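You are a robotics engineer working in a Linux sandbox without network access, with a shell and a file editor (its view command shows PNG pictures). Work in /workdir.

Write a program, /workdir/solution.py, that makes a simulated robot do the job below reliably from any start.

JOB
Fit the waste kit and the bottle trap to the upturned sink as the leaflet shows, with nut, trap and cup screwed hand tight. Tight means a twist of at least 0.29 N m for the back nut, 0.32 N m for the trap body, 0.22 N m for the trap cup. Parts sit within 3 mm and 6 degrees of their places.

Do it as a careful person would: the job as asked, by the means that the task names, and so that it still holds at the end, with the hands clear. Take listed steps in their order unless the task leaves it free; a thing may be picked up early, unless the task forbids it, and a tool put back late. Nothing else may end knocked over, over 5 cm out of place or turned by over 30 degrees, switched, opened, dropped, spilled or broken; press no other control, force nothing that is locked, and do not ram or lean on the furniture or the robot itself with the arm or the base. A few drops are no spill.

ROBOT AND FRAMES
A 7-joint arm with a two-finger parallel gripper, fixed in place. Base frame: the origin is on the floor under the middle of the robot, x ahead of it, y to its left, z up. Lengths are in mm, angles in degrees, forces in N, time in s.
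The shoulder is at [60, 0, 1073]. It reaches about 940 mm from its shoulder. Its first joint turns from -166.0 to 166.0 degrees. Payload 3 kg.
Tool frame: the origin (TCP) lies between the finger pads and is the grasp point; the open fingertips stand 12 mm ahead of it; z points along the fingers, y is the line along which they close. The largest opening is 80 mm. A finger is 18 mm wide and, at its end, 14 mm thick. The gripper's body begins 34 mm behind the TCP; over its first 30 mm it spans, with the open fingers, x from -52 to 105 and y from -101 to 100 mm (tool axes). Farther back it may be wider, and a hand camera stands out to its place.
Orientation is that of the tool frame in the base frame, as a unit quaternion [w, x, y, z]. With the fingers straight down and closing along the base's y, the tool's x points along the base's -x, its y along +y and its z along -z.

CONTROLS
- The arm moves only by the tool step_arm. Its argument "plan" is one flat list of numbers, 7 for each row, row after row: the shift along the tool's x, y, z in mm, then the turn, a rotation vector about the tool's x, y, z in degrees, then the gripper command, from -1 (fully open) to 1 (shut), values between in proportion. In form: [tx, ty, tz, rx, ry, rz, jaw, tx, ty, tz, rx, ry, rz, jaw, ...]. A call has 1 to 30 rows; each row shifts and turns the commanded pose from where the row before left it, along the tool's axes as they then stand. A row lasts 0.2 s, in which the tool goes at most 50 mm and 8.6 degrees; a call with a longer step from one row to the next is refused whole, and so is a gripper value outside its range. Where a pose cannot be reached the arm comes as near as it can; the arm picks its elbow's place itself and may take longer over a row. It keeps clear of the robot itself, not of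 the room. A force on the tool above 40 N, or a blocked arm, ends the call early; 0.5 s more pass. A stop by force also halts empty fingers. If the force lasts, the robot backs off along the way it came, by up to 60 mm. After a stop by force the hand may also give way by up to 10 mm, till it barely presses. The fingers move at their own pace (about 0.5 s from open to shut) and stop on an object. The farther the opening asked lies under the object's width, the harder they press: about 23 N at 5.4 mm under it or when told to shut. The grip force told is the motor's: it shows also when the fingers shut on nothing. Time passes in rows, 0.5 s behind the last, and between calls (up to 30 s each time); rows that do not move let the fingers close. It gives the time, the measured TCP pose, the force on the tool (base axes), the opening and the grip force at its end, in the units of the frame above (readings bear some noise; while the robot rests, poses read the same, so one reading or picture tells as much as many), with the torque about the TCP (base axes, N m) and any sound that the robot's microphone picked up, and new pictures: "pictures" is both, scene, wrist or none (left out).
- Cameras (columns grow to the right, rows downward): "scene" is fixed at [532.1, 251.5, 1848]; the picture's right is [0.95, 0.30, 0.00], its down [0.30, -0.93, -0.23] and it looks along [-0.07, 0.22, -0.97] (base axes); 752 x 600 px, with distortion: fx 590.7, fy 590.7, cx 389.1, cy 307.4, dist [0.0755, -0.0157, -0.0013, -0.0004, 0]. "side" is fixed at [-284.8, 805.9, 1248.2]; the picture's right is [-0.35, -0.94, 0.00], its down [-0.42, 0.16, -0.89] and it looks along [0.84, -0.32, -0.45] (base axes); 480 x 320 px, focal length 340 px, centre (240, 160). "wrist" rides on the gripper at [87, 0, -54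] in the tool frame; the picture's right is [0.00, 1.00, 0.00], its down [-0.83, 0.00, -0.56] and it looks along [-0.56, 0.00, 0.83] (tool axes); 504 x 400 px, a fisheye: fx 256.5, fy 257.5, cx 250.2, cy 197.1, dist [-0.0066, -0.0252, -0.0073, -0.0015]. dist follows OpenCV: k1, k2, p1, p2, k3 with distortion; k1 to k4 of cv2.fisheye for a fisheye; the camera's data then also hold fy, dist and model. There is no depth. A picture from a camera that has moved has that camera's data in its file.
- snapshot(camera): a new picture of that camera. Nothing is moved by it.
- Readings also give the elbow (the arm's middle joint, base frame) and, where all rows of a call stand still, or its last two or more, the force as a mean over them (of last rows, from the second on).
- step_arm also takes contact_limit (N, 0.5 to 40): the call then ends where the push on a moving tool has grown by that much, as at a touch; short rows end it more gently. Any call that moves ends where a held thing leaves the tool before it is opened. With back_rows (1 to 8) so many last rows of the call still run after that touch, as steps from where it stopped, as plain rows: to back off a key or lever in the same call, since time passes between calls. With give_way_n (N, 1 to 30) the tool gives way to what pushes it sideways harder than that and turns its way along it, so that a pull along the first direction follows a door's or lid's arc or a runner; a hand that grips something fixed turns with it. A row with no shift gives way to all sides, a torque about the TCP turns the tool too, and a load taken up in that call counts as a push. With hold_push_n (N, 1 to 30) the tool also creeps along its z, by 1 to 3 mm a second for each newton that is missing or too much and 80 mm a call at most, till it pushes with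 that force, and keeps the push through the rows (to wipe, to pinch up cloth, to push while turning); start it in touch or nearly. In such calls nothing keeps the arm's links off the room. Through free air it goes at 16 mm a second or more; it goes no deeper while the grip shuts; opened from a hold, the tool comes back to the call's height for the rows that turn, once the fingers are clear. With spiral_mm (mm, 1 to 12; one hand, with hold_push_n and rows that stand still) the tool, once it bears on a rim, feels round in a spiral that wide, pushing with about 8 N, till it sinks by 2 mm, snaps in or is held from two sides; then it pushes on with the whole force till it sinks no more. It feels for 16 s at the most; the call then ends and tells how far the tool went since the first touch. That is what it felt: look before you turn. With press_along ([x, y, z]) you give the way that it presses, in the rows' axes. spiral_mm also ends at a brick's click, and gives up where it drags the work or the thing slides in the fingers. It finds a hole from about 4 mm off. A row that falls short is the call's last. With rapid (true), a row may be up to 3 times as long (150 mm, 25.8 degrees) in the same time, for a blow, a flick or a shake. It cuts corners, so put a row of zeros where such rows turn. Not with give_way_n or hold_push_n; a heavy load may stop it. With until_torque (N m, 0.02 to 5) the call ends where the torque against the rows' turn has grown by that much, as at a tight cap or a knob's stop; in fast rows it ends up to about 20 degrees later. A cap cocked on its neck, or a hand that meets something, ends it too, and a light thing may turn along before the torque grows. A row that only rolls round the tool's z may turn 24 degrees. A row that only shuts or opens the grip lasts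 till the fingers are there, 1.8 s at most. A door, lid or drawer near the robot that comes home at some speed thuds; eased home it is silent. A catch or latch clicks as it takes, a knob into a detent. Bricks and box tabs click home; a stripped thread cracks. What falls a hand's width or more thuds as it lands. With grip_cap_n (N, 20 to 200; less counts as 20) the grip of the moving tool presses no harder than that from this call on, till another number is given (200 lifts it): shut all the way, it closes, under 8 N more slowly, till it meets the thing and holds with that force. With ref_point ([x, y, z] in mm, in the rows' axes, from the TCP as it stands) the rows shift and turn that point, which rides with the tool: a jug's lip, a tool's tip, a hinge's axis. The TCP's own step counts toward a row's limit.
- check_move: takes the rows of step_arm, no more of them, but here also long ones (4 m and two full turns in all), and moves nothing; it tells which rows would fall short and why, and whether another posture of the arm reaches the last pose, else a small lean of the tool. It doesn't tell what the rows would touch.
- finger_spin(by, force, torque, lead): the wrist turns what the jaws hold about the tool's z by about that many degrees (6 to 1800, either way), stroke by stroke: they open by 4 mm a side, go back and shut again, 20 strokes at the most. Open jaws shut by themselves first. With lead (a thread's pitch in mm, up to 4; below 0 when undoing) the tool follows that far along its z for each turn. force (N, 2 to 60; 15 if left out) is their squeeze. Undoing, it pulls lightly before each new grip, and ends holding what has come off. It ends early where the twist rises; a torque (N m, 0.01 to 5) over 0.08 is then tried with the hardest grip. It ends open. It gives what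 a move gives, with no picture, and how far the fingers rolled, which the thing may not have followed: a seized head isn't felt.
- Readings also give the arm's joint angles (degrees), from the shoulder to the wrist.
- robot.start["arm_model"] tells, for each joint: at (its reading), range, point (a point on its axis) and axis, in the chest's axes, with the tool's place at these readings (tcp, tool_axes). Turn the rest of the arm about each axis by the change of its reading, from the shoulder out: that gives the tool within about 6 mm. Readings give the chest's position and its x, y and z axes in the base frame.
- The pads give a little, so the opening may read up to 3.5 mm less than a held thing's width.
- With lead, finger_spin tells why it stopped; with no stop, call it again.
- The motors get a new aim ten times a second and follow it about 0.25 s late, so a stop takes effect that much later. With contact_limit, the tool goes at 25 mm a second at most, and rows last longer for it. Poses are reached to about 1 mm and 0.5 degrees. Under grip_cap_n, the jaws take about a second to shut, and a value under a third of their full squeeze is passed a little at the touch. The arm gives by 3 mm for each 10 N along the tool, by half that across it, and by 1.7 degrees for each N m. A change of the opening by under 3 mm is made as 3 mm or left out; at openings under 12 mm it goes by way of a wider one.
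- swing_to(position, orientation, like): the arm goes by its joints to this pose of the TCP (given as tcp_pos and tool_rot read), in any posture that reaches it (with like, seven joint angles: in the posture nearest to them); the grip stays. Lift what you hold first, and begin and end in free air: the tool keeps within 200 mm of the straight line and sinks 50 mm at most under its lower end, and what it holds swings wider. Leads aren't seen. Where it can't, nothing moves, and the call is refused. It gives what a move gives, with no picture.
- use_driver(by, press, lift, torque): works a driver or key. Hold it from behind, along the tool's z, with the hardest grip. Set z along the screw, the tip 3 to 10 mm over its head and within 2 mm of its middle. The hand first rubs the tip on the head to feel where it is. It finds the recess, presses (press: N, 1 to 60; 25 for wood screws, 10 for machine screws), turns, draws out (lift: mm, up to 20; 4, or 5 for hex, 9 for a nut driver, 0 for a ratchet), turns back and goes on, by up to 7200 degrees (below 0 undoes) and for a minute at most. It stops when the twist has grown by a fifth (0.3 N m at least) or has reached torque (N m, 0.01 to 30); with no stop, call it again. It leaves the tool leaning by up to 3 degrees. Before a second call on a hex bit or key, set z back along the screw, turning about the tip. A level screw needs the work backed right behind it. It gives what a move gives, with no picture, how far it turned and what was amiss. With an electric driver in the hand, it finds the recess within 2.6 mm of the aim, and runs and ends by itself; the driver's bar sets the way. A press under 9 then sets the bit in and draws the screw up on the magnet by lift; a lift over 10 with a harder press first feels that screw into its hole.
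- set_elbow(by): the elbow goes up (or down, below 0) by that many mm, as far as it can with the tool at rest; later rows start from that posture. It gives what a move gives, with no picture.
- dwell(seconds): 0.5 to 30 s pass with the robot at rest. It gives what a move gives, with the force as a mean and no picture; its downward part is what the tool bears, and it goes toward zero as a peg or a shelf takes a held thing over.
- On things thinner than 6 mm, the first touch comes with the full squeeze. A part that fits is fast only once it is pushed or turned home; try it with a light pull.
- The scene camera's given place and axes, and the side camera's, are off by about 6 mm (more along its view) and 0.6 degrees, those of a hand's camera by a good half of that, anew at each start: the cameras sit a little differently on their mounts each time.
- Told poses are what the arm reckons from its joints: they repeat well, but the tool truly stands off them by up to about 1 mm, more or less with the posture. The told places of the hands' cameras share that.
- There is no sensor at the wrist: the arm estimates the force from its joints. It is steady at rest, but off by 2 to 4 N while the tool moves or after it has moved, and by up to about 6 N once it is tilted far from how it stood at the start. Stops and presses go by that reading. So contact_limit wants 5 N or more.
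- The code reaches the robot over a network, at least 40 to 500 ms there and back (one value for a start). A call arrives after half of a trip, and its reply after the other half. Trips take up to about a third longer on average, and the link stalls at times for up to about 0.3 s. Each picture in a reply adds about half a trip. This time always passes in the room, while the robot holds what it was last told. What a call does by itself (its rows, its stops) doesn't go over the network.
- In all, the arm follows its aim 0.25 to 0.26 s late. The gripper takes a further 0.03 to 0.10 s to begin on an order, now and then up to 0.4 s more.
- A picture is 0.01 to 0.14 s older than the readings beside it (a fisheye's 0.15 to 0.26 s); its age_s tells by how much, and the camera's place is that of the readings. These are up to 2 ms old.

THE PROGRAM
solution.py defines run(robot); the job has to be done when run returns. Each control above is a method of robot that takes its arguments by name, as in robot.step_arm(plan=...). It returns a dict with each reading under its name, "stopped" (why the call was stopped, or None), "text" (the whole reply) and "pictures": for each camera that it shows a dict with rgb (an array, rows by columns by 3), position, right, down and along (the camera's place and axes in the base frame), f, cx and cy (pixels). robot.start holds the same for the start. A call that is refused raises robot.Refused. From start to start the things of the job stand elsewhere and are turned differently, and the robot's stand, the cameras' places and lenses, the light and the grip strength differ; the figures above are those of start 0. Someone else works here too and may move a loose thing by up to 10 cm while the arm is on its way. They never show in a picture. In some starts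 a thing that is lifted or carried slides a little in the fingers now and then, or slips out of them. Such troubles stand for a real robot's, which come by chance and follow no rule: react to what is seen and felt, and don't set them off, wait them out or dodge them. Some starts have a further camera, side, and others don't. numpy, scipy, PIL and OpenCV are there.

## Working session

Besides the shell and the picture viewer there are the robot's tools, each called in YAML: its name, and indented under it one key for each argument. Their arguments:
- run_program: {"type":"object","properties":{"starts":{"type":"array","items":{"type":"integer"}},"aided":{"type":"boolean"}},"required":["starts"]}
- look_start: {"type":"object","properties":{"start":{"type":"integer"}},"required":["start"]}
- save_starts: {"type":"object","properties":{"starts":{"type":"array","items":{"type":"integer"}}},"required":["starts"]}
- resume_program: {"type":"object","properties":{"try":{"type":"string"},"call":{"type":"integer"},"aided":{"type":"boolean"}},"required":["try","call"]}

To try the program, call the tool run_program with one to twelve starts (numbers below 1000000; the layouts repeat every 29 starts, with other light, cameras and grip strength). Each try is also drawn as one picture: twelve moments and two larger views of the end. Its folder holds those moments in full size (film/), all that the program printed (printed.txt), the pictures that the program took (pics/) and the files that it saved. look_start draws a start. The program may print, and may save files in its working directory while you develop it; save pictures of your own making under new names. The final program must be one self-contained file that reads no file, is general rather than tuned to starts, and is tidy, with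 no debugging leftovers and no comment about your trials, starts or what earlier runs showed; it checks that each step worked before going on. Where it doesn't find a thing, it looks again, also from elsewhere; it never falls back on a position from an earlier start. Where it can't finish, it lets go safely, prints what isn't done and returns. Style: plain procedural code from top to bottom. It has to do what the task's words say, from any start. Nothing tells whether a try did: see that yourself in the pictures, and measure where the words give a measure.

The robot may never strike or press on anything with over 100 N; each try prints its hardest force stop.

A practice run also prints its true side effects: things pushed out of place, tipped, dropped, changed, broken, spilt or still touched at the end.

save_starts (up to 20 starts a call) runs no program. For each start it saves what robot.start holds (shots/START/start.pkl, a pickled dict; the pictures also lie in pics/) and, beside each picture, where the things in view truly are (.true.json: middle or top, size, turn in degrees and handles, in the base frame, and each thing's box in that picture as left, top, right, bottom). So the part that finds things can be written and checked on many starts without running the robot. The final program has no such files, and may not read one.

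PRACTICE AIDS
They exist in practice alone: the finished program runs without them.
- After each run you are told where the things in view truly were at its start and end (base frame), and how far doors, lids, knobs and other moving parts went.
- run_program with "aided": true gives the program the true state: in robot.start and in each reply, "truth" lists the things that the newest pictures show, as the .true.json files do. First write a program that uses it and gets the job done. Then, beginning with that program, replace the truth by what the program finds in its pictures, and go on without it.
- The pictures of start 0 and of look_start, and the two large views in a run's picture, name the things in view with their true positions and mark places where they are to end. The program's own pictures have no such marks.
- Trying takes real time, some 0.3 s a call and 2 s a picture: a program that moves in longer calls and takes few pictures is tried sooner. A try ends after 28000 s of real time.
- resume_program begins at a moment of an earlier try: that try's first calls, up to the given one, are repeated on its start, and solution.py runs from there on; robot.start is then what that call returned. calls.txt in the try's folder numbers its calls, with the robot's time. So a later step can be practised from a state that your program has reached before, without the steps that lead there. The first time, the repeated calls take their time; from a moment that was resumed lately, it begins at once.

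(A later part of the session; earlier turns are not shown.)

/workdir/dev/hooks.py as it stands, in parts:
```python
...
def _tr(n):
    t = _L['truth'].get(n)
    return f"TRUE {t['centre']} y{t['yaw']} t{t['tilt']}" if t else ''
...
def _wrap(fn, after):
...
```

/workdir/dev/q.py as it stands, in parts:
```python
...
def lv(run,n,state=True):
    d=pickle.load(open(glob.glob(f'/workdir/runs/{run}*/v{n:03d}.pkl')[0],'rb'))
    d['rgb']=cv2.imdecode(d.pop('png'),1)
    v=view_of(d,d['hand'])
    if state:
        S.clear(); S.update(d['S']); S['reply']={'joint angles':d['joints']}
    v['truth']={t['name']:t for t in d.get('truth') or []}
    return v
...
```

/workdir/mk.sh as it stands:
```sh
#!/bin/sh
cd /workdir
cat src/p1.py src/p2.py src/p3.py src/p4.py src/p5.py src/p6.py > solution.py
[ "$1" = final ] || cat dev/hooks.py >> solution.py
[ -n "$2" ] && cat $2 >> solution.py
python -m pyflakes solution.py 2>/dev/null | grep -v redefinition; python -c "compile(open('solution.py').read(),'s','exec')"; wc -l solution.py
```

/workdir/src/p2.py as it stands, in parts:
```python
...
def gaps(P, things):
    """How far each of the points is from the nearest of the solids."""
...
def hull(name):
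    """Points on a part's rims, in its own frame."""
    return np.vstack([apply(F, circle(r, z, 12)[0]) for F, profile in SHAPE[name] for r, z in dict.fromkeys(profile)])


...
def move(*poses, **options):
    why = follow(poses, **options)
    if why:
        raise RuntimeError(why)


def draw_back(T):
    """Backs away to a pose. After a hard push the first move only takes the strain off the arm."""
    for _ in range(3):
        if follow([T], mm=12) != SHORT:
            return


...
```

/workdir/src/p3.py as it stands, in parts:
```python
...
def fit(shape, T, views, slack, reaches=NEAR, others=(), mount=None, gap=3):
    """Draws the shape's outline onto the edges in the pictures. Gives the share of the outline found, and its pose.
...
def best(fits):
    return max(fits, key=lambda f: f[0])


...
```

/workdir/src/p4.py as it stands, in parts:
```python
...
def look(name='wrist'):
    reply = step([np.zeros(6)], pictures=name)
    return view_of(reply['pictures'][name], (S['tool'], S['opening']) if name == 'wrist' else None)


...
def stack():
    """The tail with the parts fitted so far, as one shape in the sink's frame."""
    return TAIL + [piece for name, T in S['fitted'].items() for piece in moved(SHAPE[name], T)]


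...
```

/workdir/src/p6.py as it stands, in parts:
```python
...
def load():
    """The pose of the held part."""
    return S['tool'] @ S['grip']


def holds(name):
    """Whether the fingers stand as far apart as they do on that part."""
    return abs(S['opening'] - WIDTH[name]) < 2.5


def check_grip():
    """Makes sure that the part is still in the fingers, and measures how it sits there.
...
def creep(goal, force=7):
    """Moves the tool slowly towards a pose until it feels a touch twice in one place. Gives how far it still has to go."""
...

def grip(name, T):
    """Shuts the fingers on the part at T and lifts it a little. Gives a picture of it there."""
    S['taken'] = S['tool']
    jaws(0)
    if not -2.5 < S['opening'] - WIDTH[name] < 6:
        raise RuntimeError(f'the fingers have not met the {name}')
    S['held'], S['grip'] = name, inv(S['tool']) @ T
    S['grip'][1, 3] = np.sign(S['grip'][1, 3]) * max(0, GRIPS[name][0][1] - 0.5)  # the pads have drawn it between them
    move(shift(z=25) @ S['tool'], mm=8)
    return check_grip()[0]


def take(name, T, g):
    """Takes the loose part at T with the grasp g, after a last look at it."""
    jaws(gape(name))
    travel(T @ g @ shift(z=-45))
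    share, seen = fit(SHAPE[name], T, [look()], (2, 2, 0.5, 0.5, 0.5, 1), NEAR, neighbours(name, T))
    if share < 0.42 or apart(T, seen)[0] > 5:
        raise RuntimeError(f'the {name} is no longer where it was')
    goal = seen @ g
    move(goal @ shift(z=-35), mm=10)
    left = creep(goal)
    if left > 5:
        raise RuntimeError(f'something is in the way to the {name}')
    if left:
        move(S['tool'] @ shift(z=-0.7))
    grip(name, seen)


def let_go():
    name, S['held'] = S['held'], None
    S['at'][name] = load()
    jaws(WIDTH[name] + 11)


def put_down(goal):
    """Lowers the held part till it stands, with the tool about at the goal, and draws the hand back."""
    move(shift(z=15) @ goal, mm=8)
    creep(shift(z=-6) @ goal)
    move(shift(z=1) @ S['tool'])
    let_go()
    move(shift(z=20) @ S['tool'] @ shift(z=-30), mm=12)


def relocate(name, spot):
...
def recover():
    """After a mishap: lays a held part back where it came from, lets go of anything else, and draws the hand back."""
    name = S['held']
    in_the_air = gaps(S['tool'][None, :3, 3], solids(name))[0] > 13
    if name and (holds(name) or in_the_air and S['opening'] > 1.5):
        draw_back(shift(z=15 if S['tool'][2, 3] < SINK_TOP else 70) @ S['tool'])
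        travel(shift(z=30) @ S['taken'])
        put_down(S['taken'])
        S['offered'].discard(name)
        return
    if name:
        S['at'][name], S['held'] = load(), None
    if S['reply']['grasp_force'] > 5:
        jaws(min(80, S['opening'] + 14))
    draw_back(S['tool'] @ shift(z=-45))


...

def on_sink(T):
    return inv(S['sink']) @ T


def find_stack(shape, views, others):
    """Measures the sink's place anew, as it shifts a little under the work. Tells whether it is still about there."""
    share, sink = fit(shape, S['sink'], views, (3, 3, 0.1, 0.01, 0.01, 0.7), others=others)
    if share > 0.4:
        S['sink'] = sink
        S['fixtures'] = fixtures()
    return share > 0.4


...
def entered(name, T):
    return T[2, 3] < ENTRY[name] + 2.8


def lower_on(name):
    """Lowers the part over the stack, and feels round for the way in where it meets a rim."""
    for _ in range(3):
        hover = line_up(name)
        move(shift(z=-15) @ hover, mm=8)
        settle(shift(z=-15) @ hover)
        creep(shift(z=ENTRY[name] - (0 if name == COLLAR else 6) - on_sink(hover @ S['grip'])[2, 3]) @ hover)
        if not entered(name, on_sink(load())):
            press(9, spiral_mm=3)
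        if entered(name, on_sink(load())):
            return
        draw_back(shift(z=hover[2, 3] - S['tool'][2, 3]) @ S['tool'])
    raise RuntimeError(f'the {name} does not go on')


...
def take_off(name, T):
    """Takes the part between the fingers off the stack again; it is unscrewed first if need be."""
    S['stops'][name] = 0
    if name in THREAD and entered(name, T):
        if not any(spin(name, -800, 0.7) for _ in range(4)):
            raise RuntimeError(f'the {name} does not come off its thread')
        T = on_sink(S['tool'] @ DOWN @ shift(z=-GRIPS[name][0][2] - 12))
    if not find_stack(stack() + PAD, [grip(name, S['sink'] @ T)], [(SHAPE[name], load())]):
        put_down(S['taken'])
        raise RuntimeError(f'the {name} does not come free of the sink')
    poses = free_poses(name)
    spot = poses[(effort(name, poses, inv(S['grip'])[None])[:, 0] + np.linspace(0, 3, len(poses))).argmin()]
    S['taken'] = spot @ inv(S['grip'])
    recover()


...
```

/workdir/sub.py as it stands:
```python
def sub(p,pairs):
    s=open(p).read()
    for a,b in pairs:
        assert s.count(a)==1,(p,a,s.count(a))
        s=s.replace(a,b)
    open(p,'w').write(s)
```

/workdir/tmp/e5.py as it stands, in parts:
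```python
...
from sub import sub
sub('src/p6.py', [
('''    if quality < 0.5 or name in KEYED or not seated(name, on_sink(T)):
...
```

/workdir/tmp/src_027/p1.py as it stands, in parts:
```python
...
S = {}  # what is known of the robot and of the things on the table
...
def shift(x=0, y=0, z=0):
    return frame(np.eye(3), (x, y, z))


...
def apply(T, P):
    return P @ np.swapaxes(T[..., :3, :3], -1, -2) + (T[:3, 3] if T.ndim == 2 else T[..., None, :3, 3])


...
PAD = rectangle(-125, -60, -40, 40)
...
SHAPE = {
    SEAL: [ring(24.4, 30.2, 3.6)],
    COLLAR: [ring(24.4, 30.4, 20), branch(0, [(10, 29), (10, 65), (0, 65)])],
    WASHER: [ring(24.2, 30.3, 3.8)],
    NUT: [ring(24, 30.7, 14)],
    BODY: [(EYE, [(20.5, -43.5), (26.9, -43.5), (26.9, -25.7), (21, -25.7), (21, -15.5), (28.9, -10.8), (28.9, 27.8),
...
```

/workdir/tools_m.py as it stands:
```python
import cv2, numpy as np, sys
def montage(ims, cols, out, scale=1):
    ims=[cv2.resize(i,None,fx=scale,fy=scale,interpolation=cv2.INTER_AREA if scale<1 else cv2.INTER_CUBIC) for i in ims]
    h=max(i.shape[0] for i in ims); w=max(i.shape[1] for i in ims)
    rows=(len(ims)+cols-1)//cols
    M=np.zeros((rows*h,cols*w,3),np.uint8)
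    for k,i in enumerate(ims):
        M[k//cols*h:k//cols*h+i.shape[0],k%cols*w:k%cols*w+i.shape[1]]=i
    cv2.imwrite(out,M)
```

```bash
cd /workdir && cat dev/hooks.py dev/q.py dev/t10.py dev/t11.py sub.py; ls runs | tail -30
```

```text
# ================= dev hooks =================
import pickle as _pk, time as _tm, traceback as _tb, copy as _cp
np.set_printoptions(suppress=True, linewidth=220, precision=1)
_L = {'n': 0, 'truth': {}, 'depth': 0, 'calls': 0}
def _log(*a):
    with open('log.txt', 'a') as f: print(f"{S['reply']['t'] if 'reply' in S else 0:6.0f} c{_L['calls']:<4d}" + ' ' * _L['depth'], *a, file=f)
def _ps(T):
    return 'None' if T is None else f"{T[:3, 3].round(1)} h{heading(T):.1f} l{np.degrees(np.arccos(np.clip(T[2, 2], -1, 1))):.1f}"
def _tr(n):
    t = _L['truth'].get(n)
    return f"TRUE {t['centre']} y{t['yaw']} t{t['tilt']}" if t else ''
def _er(n, T):
    t = _L['truth'].get(n)
    if not t or T is None: return ''
    c = apply(T, np.array([{COLLAR: 17.4, BODY: 15.3}.get(n, 0), 0, 0]))
    return f"err {(c - t['centre']).round(1)} y{t['yaw']} t{t['tilt']}"
_note = note
def note(r):
    _L['calls'] += 1
    for t in r.get('truth') or []: _L['truth'][t['name']] = t
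    out = _note(r)
    if r.get('stopped') and 'as much as was asked' not in r['stopped'] and 'torque asked' not in r['stopped']: _log('  STOP', r['stopped'][:70], S['tool'][:3, 3], 'F', r['wrist_force'])
    snd = [l for l in r.get('text', '').split('\n') if 'sound' in l or 'heard' in l]
    if snd: _log('  SOUND', snd)
    return out
_look = look
def look(name='wrist'):
    v = _look(name); _L['n'] += 1
    d = {k: x for k, x in v.items() if k not in ('img', 'log', 'rgb')}
    d['png'] = cv2.imencode('.png', v['rgb'])[1]
    d['truth'] = S['reply'].get('truth')
    d['S'] = {k: x for k, x in S.items() if k not in ('robot', 'reply', 'scene')}
    d['joints'] = S['reply']['joint angles']
    _pk.dump(d, open(f"v{_L['n']:03d}.pkl", 'wb'))
    return v
def _wrap(fn, after):
    f = globals()[fn]
    def w(*a, **k):
        _L['depth'] += 1
        try: r = f(*a, **k)
        except Exception as e:
            _L['depth'] -= 1; _log(f'!! {fn} {a[0] if a and isinstance(a[0], str) else ""}: {type(e).__name__} {e}'[:200], 'q', _L.get('q'), 'w', S['opening'], f"v{_L['n']}"); raise
        _L['depth'] -= 1
        if after:
            m = after(r, *a, **k)
            if m is not None: _log(fn, m, f"v{_L['n']}")
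        return r
    globals()[fn] = w
_best = best
def best(fits):
    r = _best(fits); _L['q'] = round(float(r[0]), 2); return r
_judge = judge
def judge(*a, **k):
    r = _judge(*a, **k); _L['q'] = round(float(r[0]), 2); return r
_fit = fit
def fit(*a, **k):
    r = _fit(*a, **k); _L['share'] = round(float(r[0]), 2); return r
def _desc(r, name, **k):
    if r is None: return f'{name} NO GRASP {k}'
    T, g, P = r; W = T @ g; Q, m = postures(W[None])
    s = f"{name} tilt{np.degrees(np.arccos(np.clip(-g[2, 2], -1, 1))):.0f} lean{lean(W):.0f} m{m[0]:.0f} room{clearance(W[None], Q, gape(name), solids(name))[0]:.1f} z{g[2, 3]:.0f}"
    if P is not None: s += f" -> {(inv(S['board']) @ P)[:2, 3].round()} {'up' if P[2, 2] > .9 else 'LYING' if abs(P[2, 2]) < .9 else 'DOWN'} lean{lean(P @ g):.0f}"
    return s
_wrap('calibrate', lambda r, *a: f"{r} {_ps(S['sink'])} {S['off']['wrist']}")
_wrap('locate', lambda r, n: f"{n} q{_L['q']} {_ps(S['at'].get(n))} {_er(n, S['at'].get(n))}")
_wrap('plan', _desc)
_wrap('check_grip', lambda r: f"s{r[1]:.2f} w{S['opening']} {_ps(S['grip'])} {_er(S['held'], load())}")
_wrap('take', None)
_wrap('put_down', lambda r, g: f"{_ps(S['tool'])}")
_wrap('find_stack', lambda r, *a: f"s{_L['share']} {_ps(S['sink'])} {_tr('upturned sink')}")
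_wrap('creep', lambda r, g, *a: f"left {r:.1f} " + (f"part {_ps(on_sink(load()))}" if S['held'] else ''))
_wrap('spin', lambda r, *a: f"{a} {r} {[l for l in S['reply']['text'].split(chr(10)) if 'roll' in l]} {on_sink(S['tool'])[:3, 3]} w{S['opening']} j{np.round(S['reply']['joint angles'])}")
_wrap('inspect', lambda r, n: f"{n} q{_L['q']} {_ps(r)} {_tr(n)}")
_wrap('recover', lambda r: '')
_wrap('mend', lambda r, n, T: n)
_wrap('travel', None)
_wrap('come_down', lambda r, *a: f"{a} left {r:.1f} {_ps(on_sink(S['tool']))}")
_wrap('press', lambda r, *a, **k: f"{a} {k} part {_ps(on_sink(load()))} F{S['reply']['wrist_force']} w{S['opening']} {[l for l in S['reply']['text'].split(chr(10)) if 'touch' in l or 'spiral' in l]}")
_wrap('rise', lambda r, n: f"{on_sink(S['tool'])[:3, 3]}")
_wrap('let_go', lambda r: f"{on_sink(S['tool'])[:3, 3]} F{S['reply']['wrist_force']}")
_wrap('install', lambda r, n: f'=== {n} DONE cpu {_tm.process_time():.0f}')
_run = run
def run(robot):
    try: _run(robot)
    except Exception:
        _log(_tb.format_exc()); print(_tb.format_exc()[-600:])
    _log('END', list(S['fitted']))
import sys,pickle,glob,json,time,os
sys.path.insert(0,'/workdir')
from tools_m import montage
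for f in ('p1','p2','p3','p4','p5','p6'):
    exec(compile(open(f'/workdir/src/{f}.py').read(),f,'exec'))
np.set_printoptions(suppress=True, linewidth=200, precision=2)
def lv(run,n,state=True):
    d=pickle.load(open(glob.glob(f'/workdir/runs/{run}*/v{n:03d}.pkl')[0],'rb'))
    d['rgb']=cv2.imdecode(d.pop('png'),1)
    v=view_of(d,d['hand'])
    if state:
        S.clear(); S.update(d['S']); S['reply']={'joint angles':d['joints']}
    v['truth']={t['name']:t for t in d.get('truth') or []}
    return v
def draw(im,v,shape,T,col,sc=1,gap=2,others=()):
    P,D=outline(shape,apply(inv(T),camera(v)[:3,3]),gap); W=apply(T,P); W=W[unhidden(v,W,others)]
    if len(W)==0: return
    for x,y in (project(v,W)+.5)*sc-.5: 
        if 0<=x<im.shape[1]-1 and 0<=y<im.shape[0]-1: im[int(round(y)),int(round(x))]=col
def pic(v,sc=1,txt=None):
    im=cv2.resize(v['rgb'][:,:,::-1].copy(),None,fx=sc,fy=sc,interpolation=cv2.INTER_CUBIC)
    if txt: cv2.putText(im,str(txt),(5,18),0,0.55,(0,255,255),2)
    return im
def ps(T): return 'None' if T is None else f"{T[:3, 3].round(1)} h{heading(T):.1f} l{np.degrees(np.arccos(np.clip(T[2, 2], -1, 1))):.1f}"
def err(n,T,t):
    return (apply(T,np.array([{COLLAR:17.4,BODY:15.3}.get(n,0),0,0]))-t['centre']).round(1)
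exec(open('/workdir/dev/q.py').read())
import re
from multiprocessing import Pool
def one(a):
    run,name,n,line=a
    vs=[lv(run,n-2+k) for k in range(3)]
    find_stack(stack()+PAD,vs,[(SHAPE[name],S['sink']@shift(z=SEAT[name]))])
    t=time.time(); q,T=fit_on_stack(name,vs)
    tr=vs[-1]['truth'].get(name) or vs[0]['truth'].get(name)
    c=apply(inv(S['sink']),np.array(tr['centre'],float)).round(0) if tr else None
    return f"{run[:12]} v{n} {name:12s} q{q:.2f} {ps(T)} seated {seated(name,T)} TRUE {c} t{tr and tr['tilt']} {time.time()-t:.1f}s"
if __name__=='__main__':
    jobs=[]
    for f in sorted(glob.glob(f'/workdir/runs/{sys.argv[1]}*/log.txt')):
        k=0
        for l in open(f):
            m=re.search(r'inspect (.*?) q.* v(\d+)$',l)
            if m and re.search(sys.argv[2],m.group(1)) and k<int(sys.argv[3]):
                k+=1; jobs.append((f.split('/')[-2],m.group(1),int(m.group(2)),l))
    for r in Pool(2).map(one,jobs): print(r)
exec(open('/workdir/dev/q.py').read())
import re
from multiprocessing import Pool
def parts_of(name,T,views,others):
    share,_=fit(SHAPE[name],T,views,(.1,)*6,(2,1.5),others)
    al=[];tt=[]
    for v in views:
        W=apply(T,skin(SHAPE[name],apply(inv(T),camera(v)[:3,3]),4)); ok=unhidden(v,W,others)
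        al+=list(sample(likeness(v,name),project(v,W)[None])[0][ok]); tt+=list(sample(tints(v),project(v,W)[None])[0][ok])
    return share,np.mean(al),np.percentile(tt,[20,50,80],axis=0).T,gaps(apply(T,hull(name)),S['fixtures']).min()
def one(a):
    run,true,n,names=a
    views=[lv(run,n-1),lv(run,n)]; out=[]
    p=np.array(views[1]['truth'][true]['centre'],float) if true in views[1]['truth'] else None
    if p is None: return ''
    S['at'].pop(true,None)
    for name in names:
        guess=shift(*p); others=neighbours(name,guess)
        keep=S['at'].pop(name,None); q,T=measure(name,guess,views)
        if keep is not None: S['at'][name]=keep
        sh,al,tt,gap=parts_of(name,T,views,others)
        out.append(dict(run=run,n=n,true=true,name=name,q=q,share=sh,alike=al,tint=tt,gap=gap,T=T))
    return out
if __name__=='__main__':
    jobs=[('031_start140',COLLAR,9,(COLLAR,NUT)),('031_start140',COLLAR,29,(COLLAR,NUT)),('031_start140',NUT,11,(NUT,COLLAR))]
    for f in sorted(glob.glob('/workdir/runs/0[23]*/log.txt'))[::int(sys.argv[1])]:
        seen=set()
        for l in open(f):
            m=re.search(r'locate (.*?) q([\d.]+) \[.*err \[([^\]]*)\].* v(\d+)$',l)
            if m and norm([float(x) for x in m.group(3).split()])<8 and m.group(1) not in seen:
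                t=m.group(1); seen.add(t)
                riv={COLLAR:(NUT,SEAL),NUT:(COLLAR,CUP),CUP:(NUT,BODY),BODY:(CUP,NUT),SEAL:(COLLAR,),TUBE:()}.get(t)
                if riv is not None: jobs.append((f.split('/')[-2],t,int(m.group(4)),(t,*riv)))
    print(len(jobs))
    R=[x for r in Pool(2).map(one,jobs,1) for x in r]
    pickle.dump(R,open('/workdir/tmp/t11.pkl','wb'))
    for x in R[:6]: print(x['true'],'as',x['name'],f"q{x['q']:.2f} s{x['share']:.2f} a{x['alike']:.2f} gap{x['gap']:.1f}",x['tint'].round(2).tolist())
    for key in sorted({(x['true'],x['name']) for x in R}):
        X=[x for x in R if (x['true'],x['name'])==key]
        print(f'{key[0][-6:]} as {key[1][-6:]}',len(X),*[f"{k} {np.percentile([x[k] for x in X],[0,50,100]).round(2)}" for k in ('q','share','alike','gap')])
def sub(p,pairs):
    s=open(p).read()
    for a,b in pairs:
        assert s.count(a)==1,(p,a,s.count(a))
        s=s.replace(a,b)
    open(p,'w').write(s)
026_start120
027_start122
027_start123
027_start125
027_start126
027_start127
027_start128
028_start122
028_start123
028_start126
028_start127
028_start128
028_start129
029_start122
030_start130
030_start131
030_start132
030_start133
030_start134
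030_start135
030_start136
030_start137
031_start135
031_start136
031_start138
031_start139
031_start140
031_start141
031_start142
031_start143
```

```bash
cd /workdir && grep -n "" runs/031_start140/log.txt | cut -c1-200 | sed -n 20,75p
```

```text
20:   346 c129     creep left 0.0  v46
21:   346 c129    come_down ('rubber seal', np.float64(46.550098002495474), np.float64(132.39870946523308), 76) left 0.0 [ 0.3  0.4 46.6] h-2.6 l179.6 v46
22:   351 c133    rise [ 2.1  0.3 97.2] v46
23:   360 c136     creep left 0.0  v46
24:   360 c136    come_down ('rubber seal', 37, np.float64(222.39870946523308), 50.8) left 0.0 [ 0.1  0.4 36.4] h-92.5 l179.9 v46
25:   362 c137    rise [ 0.1  0.6 97.1] v46
26:   362 c137   mend rubber seal v46
27:   374 c143    find_stack s0.78 [531.3 403.2 851.9] h-45.0 l0.0 TRUE [533.0, 401.0, 835.0] y-45.0 t0 v49
28:   374 c143   inspect rubber seal q0.81 [-0.5  0.6  6.9] h-0.0 l1.8 TRUE [530.0, 404.0, 861.0] y-159.0 t0 v49
29:   374 c143  install === rubber seal DONE cpu 44 v49
30:   374 c143   plan overflow collar tilt0 lean0 m20 room0.3 z9 v49
31:   385 c148    creep left 0.0  v50
32:   389 c151    check_grip s0.40 w61.4 [-0.2  0.3  9. ] h-30.8 l179.8 err [244.2  59.6  17.5] y-89.0 t0 v51
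33:   396 c153   check_grip s0.45 w61.4 [-0.1 -0.2  9.1] h-31.5 l179.8 err [ 332.5 -181.8  187.5] y-89.0 t0 v52
34:   396 c153   find_stack s0.67 [530.9 403.9 852. ] h-45.0 l0.0 TRUE [533.0, 401.0, 835.0] y-45.0 t0 v52
35:   399 c155   check_grip s0.41 w61.4 [-0.  -0.1  9. ] h-30.8 l179.9 err [ 342.4 -226.1  187.2] y-89.0 t0 v53
36:   407 c161   creep left 16.6 part [ 0.   0.  47.6] h-0.1 l0.2 v53
37:   412 c162      STOP stopped in row 10: it sank and bears again, or is held from two sides; [528.7 399.7 908.4] F [0.6, -2.7, 0.1]
38:   412 c162   press (9,) {'spiral_mm': 3} part [ 1.4 -4.3 47.3] h-0.0 l0.6 F[0.6, -2.7, 0.1] w61.4 ['the tool went since the first touch: [-2.0, -4.0, -0.1]'] v53
39:   416 c165   check_grip s0.43 w61.4 [-0.2 -0.3  8.9] h-30.6 l178.7 err [ 331.5 -181.1  187.2] y-89.0 t0 v54
40:   416 c165   find_stack s0.24 [530.9 403.9 852. ] h-45.0 l0.0 TRUE [528.0, 400.0, 835.0] y-45.0 t0 v54
41:   429 c170     creep left 6.0 part [-242.4  119.   -96.3] h133.9 l1.6 v54
42:   431 c172     let_go [-242.2  119.1  -86.4] F[0.4, -1.8, -0.2] v54
43:   433 c173    put_down [444.5 658.4 815.4] h58.3 l179.6 v54
44:   433 c173   recover  v54
45:   447 c179    find_stack s0.79 [526.6 402.  851.9] h-44.8 l0.0 TRUE [528.0, 400.0, 835.0] y-45.0 t0 v57
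46:   447 c179   inspect overflow collar q0.49 None TRUE [201.0, 617.0, 762.0] y-89.0 t0 v57
47:   486 c192   locate overflow collar q0.5 [444.3 659.7 755. ] h89.4 l0.0 err [243.5  60.1  -7. ] y-89.0 t0 v62
48:   496 c196   locate slip washer q0.84 [360.7 587.3 761.1] h-44.9 l0.0 err [ 0.7  0.3 -0.9] y-45.0 t0 v64
49:   505 c200   locate back nut q0.52 [200.9 634.7 764.5] h-44.9 l0.0 err [-243.1  -24.3    5.5] y-81.0 t0 v66
50:   524 c206   locate trap body q0.68 [782.5 265.1 781.9] h169.9 l86.8 err [ 1.5 -0.3 -0.1] y170.0 t86 v68
51:   537 c210   locate dip tube q0.88 [816.3  83.4 789.4] h-44.9 l0.0 err [ 0.3 -0.6  0.4] y-20.0 t0 v70
52:   546 c214   locate cup seal q0.8 [650.8 155.6 761.4] h-44.9 l0.0 err [ 0.8 -0.4 -0.6] y-45.0 t0 v72
53:   557 c219   locate trap cup q0.75 [907.6 136.7 773.2] h-46.7 l18.7 err [ 0.6 -0.3 -0.8] y-108.0 t19 v74
54:   557 c219   plan overflow collar tilt0 lean0 m19 room0.0 z9 v74
55:   572 c224   !! take overflow collar: RuntimeError the overflow collar is no longer where it was q 0.75 w 71.3 v75
56:   573 c225   recover  v75
57:   588 c231    find_stack s0.8 [526.7 402.  851.9] h-44.8 l0.0 TRUE [528.0, 400.0, 835.0] y-45.0 t0 v78
58:   588 c231   inspect overflow collar q0.75 None TRUE [201.0, 617.0, 762.0] y-89.0 t0 v78
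59:   626 c244   locate overflow collar q0.51 [444.2 659.9 755.1] h90.3 l0.0 err [243.2  60.3  -6.9] y-89.0 t0 v83
60:   636 c248   locate slip washer q0.81 [360.5 587.4 761. ] h-44.9 l0.0 err [ 0.5  0.4 -1. ] y-45.0 t0 v85
61:   645 c252   locate back nut q0.5 [200.6 635.2 763.5] h-44.9 l0.0 err [-243.4  -23.8    4.5] y-81.0 t0 v87
62:   663 c258   locate trap body q0.65 [782.1 264.9 781.9] h169.8 l86.0 err [ 1.2 -0.4 -0.2] y170.0 t86 v89
63:   676 c262   locate dip tube q0.87 [816.4  83.2 789.3] h-44.9 l0.0 err [ 0.4 -0.8  0.3] y-20.0 t0 v91
64:   686 c266   locate cup seal q0.77 [651.  155.6 761.7] h-44.9 l0.0 err [ 1.  -0.4 -0.3] y-45.0 t0 v93
65:   696 c271   locate trap cup q0.74 [907.4 136.6 773.1] h-47.0 l18.7 err [ 0.4 -0.4 -0.9] y-108.0 t19 v95
66:   696 c271   plan overflow collar tilt0 lean0 m19 room0.1 z9 v95
67:   714 c278    creep left 0.0  v96
68:   718 c281    check_grip s0.43 w61.0 [-0.2  0.4  8.9] h-28.7 l179.8 err [244.   58.9  18.3] y-89.0 t0 v97
69:   725 c283   check_grip s0.39 w61.0 [ 0.1 -0.1  9.4] h-28.8 l179.9 err [ 327.4 -184.2  186.1] y-89.0 t0 v98
70:   725 c283   find_stack s0.59 [526.6 402.5 851.9] h-44.8 l0.0 TRUE [528.0, 400.0, 835.0] y-45.0 t0 v98
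71:   738 c288     creep left 5.8 part [-238.5  123.9  -96.9] h133.7 l0.3 v98
72:   740 c290     let_go [-238.4  123.6  -86.5] F[0.3, -2.0, -0.5] v98
73:   742 c291    put_down [444.  657.8 815.8] h60.1 l179.5 v98
74:   742 c291   recover  v98
75:   756 c297    find_stack s0.76 [526.7 402.  851.9] h-44.8 l0.0 TRUE [528.0, 400.0, 835.0] y-45.0 t0 v101
```

```bash
cd /workdir && grep -h "no longer where\|does not go on\|come free" runs/02[3-9]*/log.txt runs/03*/log.txt | cut -c1-150 | head -40; grep -c "press (9" runs/02[3-9]*/log.txt runs/03*/log.txt | grep -v ":0"; du -sh runs; df -h /workdir | tail -1
```

```text
  1012 c357   !! take trap cup: RuntimeError the trap cup is no longer where it was q 0.63 w 73.3 v97
   262 c109   !! take overflow collar: RuntimeError the overflow collar is no longer where it was q 0.85 w 72.2 v32
   218 c83    !! take overflow collar: RuntimeError the overflow collar is no longer where it was q 0.74 w 72.2 v29
  1156 c406   !! mend trap body: RuntimeError the trap body does not come free of the sink q 0.57 w 63.8 v97
   219 c85    !! take overflow collar: RuntimeError the overflow collar is no longer where it was q 0.74 w 72.5 v29
  1079 c403   !! take trap cup: RuntimeError the trap cup is no longer where it was q 0.6 w 73.5 v101
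   879 c295   !! take trap cup: RuntimeError the trap cup is no longer where it was q 0.59 w 73.0 v81
   222 c88    !! take overflow collar: RuntimeError the overflow collar is no longer where it was q 0.72 w 72.1 v31
   572 c224   !! take overflow collar: RuntimeError the overflow collar is no longer where it was q 0.75 w 71.3 v75
runs/025_start116/log.txt:1
runs/025_start120/log.txt:1
runs/027_start128/log.txt:1
runs/031_start140/log.txt:2
3.2G	runs
/dev/vda        252G  4.7G   77G   6% /
```

```bash
cd /workdir && grep -n "" runs/031_start140/log.txt | cut -c1-200 | sed -n 76,140p | grep -v "locate"; grep -n -B6 "does not come free" runs/028*/log.txt | cut -c1-220
```

```text
76:   756 c297   inspect overflow collar q0.47 None TRUE [201.0, 617.0, 762.0] y-89.0 t0 v101
84:   835 c327   plan overflow collar tilt0 lean0 m28 room0.2 z9 v115
85:   850 c333    creep left 0.0  v116
86:   853 c336    check_grip s0.40 w61.6 [-0.1 -0.   9.3] h-29.9 l179.3 err [260.9  39.9  17.4] y-89.0 t0 v117
87:   859 c338   check_grip s0.44 w61.6 [-0.2 -0.1  9. ] h-29.1 l179.7 err [ 325.7 -184.2  186.6] y-89.0 t0 v118
88:   859 c338   find_stack s0.56 [526.3 402.8 851.9] h-44.8 l0.0 TRUE [528.0, 400.0, 835.0] y-45.0 t0 v118
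89:   862 c340   check_grip s0.43 w61.6 [-0.  -0.3  9. ] h-28.6 l179.6 err [ 337.5 -227.1  186.8] y-89.0 t0 v119
90:   870 c346   creep left 16.8 part [-0.5 -0.1 47.8] h-0.2 l0.4 v119
91:   887 c347   press (9,) {'spiral_mm': 3} part [-1.7 -5.3 47.2] h-2.1 l0.1 F[-1.6, -4.7, 7.3] w61.6 ['the tool went since the first touch: [-4.5, -2.8, -0.6]'] v119
92:   891 c350   check_grip s0.34 w61.4 [-0.2 -0.1  9. ] h-29.1 l179.7 err [ 326.  -183.1  186.8] y-89.0 t0 v120
93:   891 c350   find_stack s0.04 [526.3 402.8 851.9] h-44.8 l0.0 TRUE [514.0, 453.0, 885.0] y-41.0 t9 v120
94:   897 c352       STOP stopped in row 18: the force on the tool passed its limit at 60 N (the [439.  652.  881.1] F [1.7, -1.3, 2.2]
95:   897 c352    !! travel : RuntimeError stopped in row 18: the force on the tool passed its limit at 60 N (the readings are from after the stop); the commanded pose is now the measured one q 0.34 w
96:   897 c352   !! recover : RuntimeError stopped in row 18: the force on the tool passed its limit at 60 N (the readings are from after the stop); the commanded pose is now the measured one q 0.34 w
97:   901 c354       STOP stopped in row 8: the force on the tool passed its limit at 53 N (the  [438.8 651.  879.2] F [0.3, -2.1, 4.7]
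98:   901 c354    !! travel : RuntimeError stopped in row 8: the force on the tool passed its limit at 53 N (the readings are from after the stop); the commanded pose is now the measured one q 0.34 w 
99:   901 c354   !! recover : RuntimeError stopped in row 8: the force on the tool passed its limit at 53 N (the readings are from after the stop); the commanded pose is now the measured one q 0.34 w 
100:   905 c356       STOP stopped in row 8: the force on the tool passed its limit at 63 N (the  [437.1 651.9 879.5] F [1.0, -0.6, 3.6]
101:   905 c356    !! travel : RuntimeError stopped in row 8: the force on the tool passed its limit at 63 N (the readings are from after the stop); the commanded pose is now the measured one q 0.34 w
102:   905 c356   !! recover : RuntimeError stopped in row 8: the force on the tool passed its limit at 63 N (the readings are from after the stop); the commanded pose is now the measured one q 0.34 w
103:   909 c358       STOP stopped in row 8: the force on the tool passed its limit at 57 N (the  [436.3 651.9 879.8] F [-1.6, -1.3, 3.3]
104:   909 c358    !! travel : RuntimeError stopped in row 8: the force on the tool passed its limit at 57 N (the readings are from after the stop); the commanded pose is now the measured one q 0.34 w
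105:   909 c358   !! recover : RuntimeError stopped in row 8: the force on the tool passed its limit at 57 N (the readings are from after the stop); the commanded pose is now the measured one q 0.34 w
106:   909 c358  !! install overflow collar: RuntimeError stopped in row 8: the force on the tool passed its limit at 57 N (the readings are from after the stop); the commanded pose is now the measure
107:   911 c360  let_go [-238.9  113.3   27.9] F[-0.6, -0.7, 3.1] v120
108:   913 c361  END ['rubber seal']
runs/028_start128/log.txt-132-  1144 c396    spin ('trap body', -800, 0.7) True ['fingers rolled: -511.0'] [  0.2  -0.6 149.5] w67.2 j[ 25.  -1.  25. 131.   2.  49. -10.] v96
runs/028_start128/log.txt-133-  1147 c399    check_grip s0.57 w53.0 [-1.   1.6 49.2] h-2.3 l178.2 err [  3.4 -25.   -1.5] y132.0 t3 v97
runs/028_start128/log.txt-134-  1147 c399    find_stack s0.23 [387.2 400.2 851.9] h-44.8 l0.0 TRUE [386.0, 405.0, 859.0] y-44.0 t3 v97
runs/028_start128/log.txt-135-  1153 c403     creep left 8.2 part [ -3.1   1.7 102.4] h-73.4 l2.6 v97
runs/028_start128/log.txt-136-  1155 c405     let_go [  0.5  -0.6 152.6] F[-0.1, -0.2, 1.6] v97
runs/028_start128/log.txt-137-  1156 c406    put_down [ 387.   398.7 1054.3] h-120.5 l178.1 v97
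runs/028_start128/log.txt:138:  1156 c406   !! mend trap body: RuntimeError the trap body does not come free of the sink q 0.57 w 63.8 v97
```

```bash
cd /workdir && cp -r src tmp/src_031 && python - <<'E'
from sub import sub
sub('src/p6.py',[
('''def grip(name, T):
    """Shuts the fingers on the part at T and lifts it a little. Gives a picture of it there."""
''','''def grip(name, T):
    """Shuts the fingers on the part at T."""
'''),
('''  # the pads have drawn it between them
    move(shift(z=25) @ S['tool'], mm=8)
    return check_grip()[0]
''','''  # the pads have drawn it between them
'''),
('''    grip(name, seen)


def let_go''','''    grip(name, seen)
    move(shift(z=25) @ S['tool'], mm=8)
    check_grip()


def lift_off():
    """Lifts the held part a little on the stack, and tells whether it is free. If the sink comes along, it goes down again."""
    low = S['tool']
    draw_back(shift(z=15) @ low)
    views, others = [look()], [(SHAPE[S['held']], load())]
    stayed, carried = (fit(stack() + PAD, T, views, (2, 2, 0.3, 1, 1, 1), others=others)[0]
                       for T in (S['sink'], S['tool'] @ inv(low) @ S['sink']))
    if carried > stayed:
        creep(low)
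    return carried <= stayed


def let_go'''),
('''    if name and (holds(name) or in_the_air and S['opening'] > 1.5):
        draw_back''','''    held = name and (holds(name) or in_the_air and S['opening'] > 1.5)
    if held and (gaps(apply(load(), hull(name)), list(pieces_on_sink())).min() > 5 or lift_off()):
        draw_back'''),
('''    share, sink = fit(shape, S['sink'], views, (3, 3, 0.1, 0.01, 0.01, 0.7), others=others)
    if share > 0.4:
''','''    slack = 3, 3, 0.1, 0.01, 0.01, 0.7
    share, sink = fit(shape, S['sink'], views, slack, others=others)
    if share < 0.55:
        share, sink = best(fit(shape, S['sink'] @ shift(x, y), views, slack, others=others) for x in (0, 5, -5) for y in (0, 5, -5))
    if share > 0.4:
'''),
('''        if entered(name, on_sink(load())):
            return
        draw_back''','''        if entered(name, on_sink(load())) or not lift_off():
            return
        draw_back'''),
('''    if not find_stack(stack() + PAD, [grip(name, S['sink'] @ T)], [(SHAPE[name], load())]):
        put_down(S['taken'])
        raise RuntimeError(f'the {name} does not come free of the sink')
''','''    grip(name, S['sink'] @ T)
    if not lift_off():
        let_go()
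        raise RuntimeError(f'the {name} does not come free of the sink')
    check_grip()
'''),
])
E
grep -n "mend" runs/028*/log.txt | cut -c1-120; grep -n -A3 "spin.*-800" runs/028*/log.txt | cut -c1-200
```

```text
runs/028_start122/log.txt:26:   237 c98    mend rubber seal v28
runs/028_start122/log.txt:75:   537 c227   mend overflow collar v62
runs/028_start122/log.txt:162:  1341 c444   mend trap body v117
runs/028_start122/log.txt:197:  1668 c543   !! mend dip tube: RuntimeError the arm fell short q 0.55 w 19.9 v142
runs/028_start122/log.txt:203:  1700 c560   !! mend dip tube: RuntimeError the arm fell short q 0.55 w 19.8 v145
runs/028_start122/log.txt:209:  1731 c577   !! mend dip tube: RuntimeError the arm fell short q 0.54 w 19.9 v148
runs/028_start122/log.txt:215:  1762 c594   !! mend dip tube: RuntimeError the arm fell short q 0.53 w 19.9 v151
runs/028_start122/log.txt:221:  1794 c611   !! mend dip tube: RuntimeError the arm fell short q 0.53 w 19.9 v154
runs/028_start122/log.txt:227:  1825 c628   !! mend dip tube: RuntimeError the arm fell short q 0.53 w 19.9 v157
runs/028_start122/log.txt:233:  1855 c643   !! mend dip tube: RuntimeError the arm fell short q 0.52 w 19.9 v160
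runs/028_start123/log.txt:103:  1009 c295   mend trap body v83
runs/028_start126/log.txt:26:   242 c96    mend rubber seal v30
runs/028_start126/log.txt:108:   952 c299   mend trap body v72
runs/028_start127/log.txt:99:   967 c286   mend trap body v74
runs/028_start128/log.txt:26:   232 c103   mend rubber seal v30
runs/028_start128/log.txt:50:   341 c157   mend overflow collar v41
runs/028_start128/log.txt:138:  1156 c406   !! mend trap body: RuntimeError the trap body does not come free of the sink
runs/028_start128/log.txt:148:  1282 c425   mend trap body v100
runs/028_start128/log.txt:162:  1430 c456   mend trap body v104
runs/028_start129/log.txt:53:   470 c181   mend overflow collar v57
runs/028_start129/log.txt:109:  1010 c344   mend back nut v103
runs/028_start129/log.txt:146:  1370 c425   mend trap body v119
runs/028_start122/log.txt:153:  1280 c430    spin ('trap body', -800, 0.7) False ['fingers rolled: -800.0'] [ -0.3  -0.9 145.9] w67.6 j[ 20.  19.  32. 108. -12.  57. -76.] v116
runs/028_start122/log.txt-154-  1316 c431       STOP it has come off its thread and is still held [ 459.3  473.4 1005.8] F [-0.9, 0.5, -2.9]
runs/028_start122/log.txt:155:  1316 c431    spin ('trap body', -800, 0.7) True ['fingers rolled: -500.0'] [ -0.8  -0.7 153.8] w52.6 j[   1.   26.   55.  107.  -25.   60. -208.] v116
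runs/028_start122/log.txt-156-  1319 c434    check_grip s0.41 w52.4 [ 0.5  0.  46.3] h-0.7 l179.4 err [8.2 2.4 0.7] y126.0 t1 v117
runs/028_start122/log.txt-157-  1319 c434    find_stack s0.91 [458.7 473.2 852. ] h-44.7 l0.0 TRUE [462.0, 470.0, 835.0] y-45.0 t0 v117
runs/028_start122/log.txt-158-  1337 c441      creep left 6.4 part [-400.6 -147.1  -56.2] h-0.2 l0.0 v117
--
runs/028_start123/log.txt:94:   962 c281    spin ('trap body', -800, 0.7) False ['fingers rolled: -800.0'] [ -0.1   0.5 145. ] w67.5 j[ 19.  19.  33. 108. -12.  56. -76.] v82
runs/028_start123/log.txt-95-   984 c282       STOP it has come off its thread and is still held [ 459.1  471.  1003.7] F [0.3, 1.4, -2.9]
runs/028_start123/log.txt:96:   984 c282    spin ('trap body', -800, 0.7) True ['fingers rolled: -320.0'] [  0.1   0.  151.7] w52.6 j[  -0.   26.   56.  107.  -24.   60. -208.] v82
runs/028_start123/log.txt-97-   987 c285    check_grip s0.54 w52.3 [-0.5  0.7 45.6] h1.3 l179.4 err [-15.9  16.1  -0.4] y-8.0 t0 v83
runs/028_start123/log.txt-98-   987 c285    find_stack s0.94 [458.7 470.9 851.9] h-45.2 l0.0 TRUE [462.0, 470.0, 835.0] y-45.0 t0 v83
runs/028_start123/log.txt-99-  1006 c292      creep left 5.8 part [-400.3 -149.3  -56.7] h0.3 l0.2 v83
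--
runs/028_start126/log.txt:99:   892 c285    spin ('trap body', -800, 0.7) False ['fingers rolled: -800.0'] [  0.3  -0.  145.4] w67.5 j[ 25.  20.  32. 106. -12.  57. -52.] v71
runs/028_start126/log.txt-100-   928 c286       STOP it has come off its thread and is still held [ 424.9  508.3 1005.8] F [-0.4, -0.3, -1.5]
runs/028_start126/log.txt:101:   928 c286    spin ('trap body', -800, 0.7) True ['fingers rolled: -520.0'] [ -0.2   0.6 153.9] w52.5 j[   4.   28.   57.  105.  -27.   62. -202.] v71
runs/028_start126/log.txt-102-   931 c289    check_grip s0.54 w52.2 [-0.3 -0.3 46.2] h0.3 l179.0 err [9.1 2.  0.5] y128.0 t0 v72
runs/028_start126/log.txt-103-   931 c289    find_stack s1.0 [424.9 507.6 851.9] h-45.0 l0.0 TRUE [426.0, 506.0, 835.0] y-45.0 t0 v72
runs/028_start126/log.txt-104-   948 c296      creep left 6.1 part [-402.1 -148.8  -56.3] h0.1 l0.4 v72
--
runs/028_start127/log.txt:90:   907 c272    spin ('trap body', -800, 0.7) False ['fingers rolled: -800.0'] [ -0.   -0.2 145.9] w67.5 j[ 38.  20.  23. 105.  -9.  56. -48.] v73
runs/028_start127/log.txt-91-   943 c273       STOP it has come off its thread and is still held [ 388.3  543.3 1005.8] F [-0.3, -0.9, -0.2]
runs/028_start127/log.txt:92:   943 c273    spin ('trap body', -800, 0.7) True ['fingers rolled: -530.0'] [  0.5  -1.1 153.9] w52.6 j[  12.   29.   54.  103.  -26.   62. -208.] v73
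runs/028_start127/log.txt-93-   946 c276    check_grip s0.56 w52.4 [ 0.4  0.7 46.2] h0.0 l179.1 err [ 8.5  4.1 -0.5] y136.0 t1 v74
runs/028_start127/log.txt-94-   946 c276    find_stack s0.98 [388.7 544.6 851.9] h-44.8 l0.0 TRUE [390.0, 542.0, 835.0] y-45.0 t0 v74
runs/028_start127/log.txt-95-   964 c283      creep left 5.7 part [-400.5 -148.9  -56.7] h-0.4 l0.1 v74
--
runs/028_start128/log.txt:131:  1093 c395    spin ('trap body', -800, 0.7) False ['fingers rolled: -800.0'] [ -0.1  -0.4 145.6] w67.5 j[ 26.  -0.  25. 131.   1.  49. -85.] v96
runs/028_start128/log.txt:132:  1144 c396    spin ('trap body', -800, 0.7) True ['fingers rolled: -511.0'] [  0.2  -0.6 149.5] w67.2 j[ 25.  -1.  25. 131.   2.  49. -10.] v96
runs/028_start128/log.txt-133-  1147 c399    check_grip s0.57 w53.0 [-1.   1.6 49.2] h-2.3 l178.2 err [  3.4 -25.   -1.5] y132.0 t3 v97
runs/028_start128/log.txt-134-  1147 c399    find_stack s0.23 [387.2 400.2 851.9] h-44.8 l0.0 TRUE [386.0, 405.0, 859.0] y-44.0 t3 v97
runs/028_start128/log.txt-135-  1153 c403     creep left 8.2 part [ -3.1   1.7 102.4] h-73.4 l2.6 v97
--
runs/028_start128/log.txt:153:  1376 c443    spin ('trap body', -800, 0.7) False ['fingers rolled: -800.0'] [ -0.1  -0.1 145.4] w67.5 j[ 24.   0.  27. 130.   0.  50. -74.] v103
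runs/028_start128/log.txt-154-  1409 c444       STOP it has come off its thread and is still held [ 386.1  401.4 1004.5] F [-1.1, 0.0, 0.4]
runs/028_start128/log.txt:155:  1409 c444    spin ('trap body', -800, 0.7) True ['fingers rolled: -470.0'] [ -0.1  -0.  152.6] w52.5 j[  25.   -1.   26.  130.   -0.   51. -183.] v103
runs/028_start128/log.txt-156-  1412 c447    check_grip s0.50 w52.5 [-0.2 -0.6 46.3] h0.4 l179.4 err [-2.3 23.4 -0.5] y-47.0 t0 v104
runs/028_start128/log.txt-157-  1412 c447    find_stack s0.95 [385.7 401.5 851.9] h-43.2 l0.0 TRUE [388.0, 399.0, 835.0] y-44.0 t0 v104
runs/028_start128/log.txt-158-  1427 c453      creep left 5.7 part [-402.7 -135.8  -56.7] h-1.4 l0.2 v104
--
runs/028_start129/log.txt:137:  1322 c411    spin ('trap body', -800, 0.7) False ['fingers rolled: -800.0'] [ -0.8  -1.1 145.3] w67.9 j[ 23.  23.  32. 103. -14.  58. -70.] v118
runs/028_start129/log.txt-138-  1345 c412       STOP it has come off its thread and is still held [ 458.4  502.7 1004.4] F [-0.7, 2.4, -0.7]
runs/028_start129/log.txt:139:  1345 c412    spin ('trap body', -800, 0.7) True ['fingers rolled: -320.0'] [ -0.3  -1.  152.3] w52.7 j[   4.   31.   56.  101.  -28.   63. -202.] v118
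runs/028_start129/log.txt-140-  1348 c415    check_grip s0.47 w52.7 [-0.2  0.3 45.8] h-1.1 l179.8 err [-16.5  19.5   0.8] y-14.0 t0 v119
runs/028_start129/log.txt-141-  1348 c415    find_stack s0.92 [458.4 502.2 852.1] h-47.3 l0.0 TRUE [461.0, 500.0, 835.0] y-47.0 t0 v119
runs/028_start129/log.txt-142-  1366 c422      creep left 6.1 part [-373.8 -134.8  -56.5] h2.7 l0.1 v119
```

```bash
cd /workdir && cat > dev/t12.py <<'E'
exec(open('/workdir/dev/q.py').read())
for run,n in (('028_start122',117),('028_start123',83),('028_start126',72),('028_start127',74),('028_start128',97),('028_start128',104),('028_start129',119),('028_start122',62),('028_start128',41),('028_start129',57)):
    v=lv(run,n); low=S['taken']
    views, others = [v], [(SHAPE[S['held']], load())]
    out=[]
    for sl in ((2, 2, 0.3, 1, 1, 1),(2,2,1,3,3,1)):
        out+=[round(float(fit(stack() + PAD, T, views, sl, others=others)[0]),2) for T in (S['sink'], S['tool'] @ inv(low) @ S['sink'], shift(z=15)@S['sink'])]
    print(run,n,S['held'],out,(S['tool']-low)[:3,3])
E
python dev/t12.py
```

```text
028_start122 117 trap body [0.92, 0.4, 0.42, 0.92, 0.66, 0.74] [-0.2 -0.3 24.5]
028_start123 83 trap body [0.93, 0.38, 0.43, 0.93, 0.57, 0.72] [ 0.3  0.  25.4]
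028_start126 72 trap body [1.0, 0.4, 0.41, 0.99, 0.65, 0.7] [-0.5  0.1 24.8]
028_start127 74 trap body [0.98, 0.44, 0.42, 0.99, 0.66, 0.74] [ 0.4  0.2 24.7]
028_start128 97 trap body [0.08, 1.0, 0.22, 0.16, 0.97, 0.32] [ 0.5  0.  24.6]
028_start128 104 trap body [0.95, 0.38, 0.6, 0.95, 0.49, 0.64] [-0.1 -0.2 25.2]
028_start129 119 trap body [0.96, 0.44, 0.48, 0.95, 0.59, 0.6] [-0.3  0.2 25. ]
028_start122 62 overflow collar [0.69, 0.12, 0.26, 0.7, 0.17, 0.26] [-0.7  0.  24.5]
028_start128 41 overflow collar [0.66, 0.22, 0.26, 0.7, 0.18, 0.28] [-0.3  0.  25. ]
028_start129 57 overflow collar [0.71, 0.17, 0.28, 0.71, 0.19, 0.28] [ 0.3 -0.1 24.7]
```

```bash
cd /workdir && python - <<'E'
from sub import sub
sub('src/p6.py',[
("draw_back(shift(z=15) @ low)","draw_back(shift(z=25) @ low)"),
('''    if carried > stayed:
        creep(low)
    return carried <= stayed
''','''    if carried < max(stayed, 0.35):
        return True
    creep(low)
    return False
'''),
("(gaps(apply(load(), hull(name)), list(pieces_on_sink())).min() > 5 or lift_off())","(norm(on_sink(load())[:2, 3]) > 15 or lift_off())"),
('''    if not lift_off():
        let_go()
        raise RuntimeError(f'the {name} does not come free of the sink')
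    check_grip()
''',''),
('''def on_sink(T):
    return inv(S['sink']) @ T


''',''),
('''def holds(name):''','''def on_sink(T):
    return inv(S['sink']) @ T


def holds(name):'''),
])
sub('dev/hooks.py',[("_wrap('recover', lambda r: '')","_wrap('recover', lambda r: '')\n_wrap('lift_off', lambda r: f'{r} {_tr(\"upturned sink\")}')")])
E
./mk.sh; export OMP_NUM_THREADS=1; time python dev/t10.py 027 'collar|nut|rubber' 4 | cut -c1-170
```

```text
1451 solution.py
027_start122 v28 rubber seal  q0.62 [-0.9 -0.1 42.8] h-0.6 l22.5 seated False TRUE [-1. -0. 43.] t21 4.0s
027_start122 v31 rubber seal  q0.86 [-0.3  0.2  6.7] h-0.0 l1.0 seated True TRUE [ 0. -1.  9.] t0 0.5s
027_start122 v35 overflow collar q0.34 [-0.1 -0.1 19.1] h-1.0 l3.8 seated True TRUE [-356.   57.  -90.] t0 3.9s
027_start123 v28 rubber seal  q0.64 [-0.9 -0.3 43.2] h-1.1 l22.0 seated False TRUE [-2.  1. 43.] t22 4.1s
027_start123 v31 rubber seal  q0.82 [ 0.  -0.1  6.5] h-0.0 l0.9 seated True TRUE [-1.  0.  9.] t0 0.5s
027_start123 v38 overflow collar q0.75 [-0.1  0.  28.6] h8.6 l6.5 seated False TRUE [17.  4. 31.] t5 4.1s
027_start123 v42 overflow collar q0.35 [ 0.1 -0.2 18.3] h0.2 l3.0 seated True TRUE [-364.  -30.  -90.] t0 3.8s
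027_start125 v28 rubber seal  q0.67 [-1.3  0.  42.3] h0.1 l21.4 seated False TRUE [-1.  0. 42.] t21 3.9s
027_start125 v31 rubber seal  q0.81 [ 0.4 -0.3  7.6] h0.0 l0.7 seated True TRUE [ 1. -0.  9.] t0 0.5s
027_start125 v38 overflow collar q0.67 [ 1.1 -0.4 20.7] h0.4 l0.9 seated True TRUE [20. -0. 21.] t0 3.9s
027_start125 v55 back nut     q0.64 [ 0.1 -0.2 41.1] h0.0 l0.1 seated True TRUE [ 1.  0. 42.] t0 0.4s
027_start126 v30 rubber seal  q0.76 [-0.1  1.2 42.2] h0.7 l21.6 seated False TRUE [-1.  1. 42.] t21 3.9s
027_start126 v33 rubber seal  q0.77 [-0.   0.2  8.9] h0.1 l1.1 seated True TRUE [-1. -0.  9.] t0 0.5s
027_start126 v40 overflow collar q0.79 [-0.1 -0.  28.6] h8.8 l6.2 seated False TRUE [16.  3. 31.] t5 4.1s
027_start126 v44 overflow collar q0.32 [-0.6 -0.2 34.5] h-2.3 l2.0 seated False TRUE [-381. -153.  -90.] t0 4.1s
027_start127 v32 rubber seal  q0.66 [-0.7 -2.  56. ] h-1.8 l26.8 seated False TRUE [-1. -3. 56.] t27 3.8s
027_start127 v35 rubber seal  q0.85 [-0.1  0.4  6.9] h0.0 l1.8 seated True TRUE [-0. -1.  9.] t0 0.5s
027_start127 v42 overflow collar q0.70 [ 0.2 -1.1 22. ] h0.7 l2.3 seated True TRUE [18. -2. 21.] t0 3.9s
027_start127 v56 back nut     q0.64 [-0.1  0.1 41.5] h0.0 l1.0 seated True TRUE [-1. -1. 42.] t0 0.4s
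027_start128 v32 rubber seal  q0.72 [ 1.5  2.3 56.3] h44.9 l28.2 seated False TRUE [ 2.  2. 56.] t29 3.6s
027_start128 v35 rubber seal  q0.77 [ 0.5 -0.  41.4] h-0.8 l18.5 seated False TRUE [ 1.  0. 42.] t18 3.6s
027_start128 v38 rubber seal  q0.74 [ 0.2 -0.5  8.5] h0.0 l0.9 seated True TRUE [-0. -1.  9.] t0 0.5s
027_start128 v45 overflow collar q0.63 [ 0.2  0.1 29.1] h8.4 l5.6 seated False TRUE [17.  3. 31.] t5 3.8s
real	0m34.178s
user	1m3.865s
sys	0m0.383s
```

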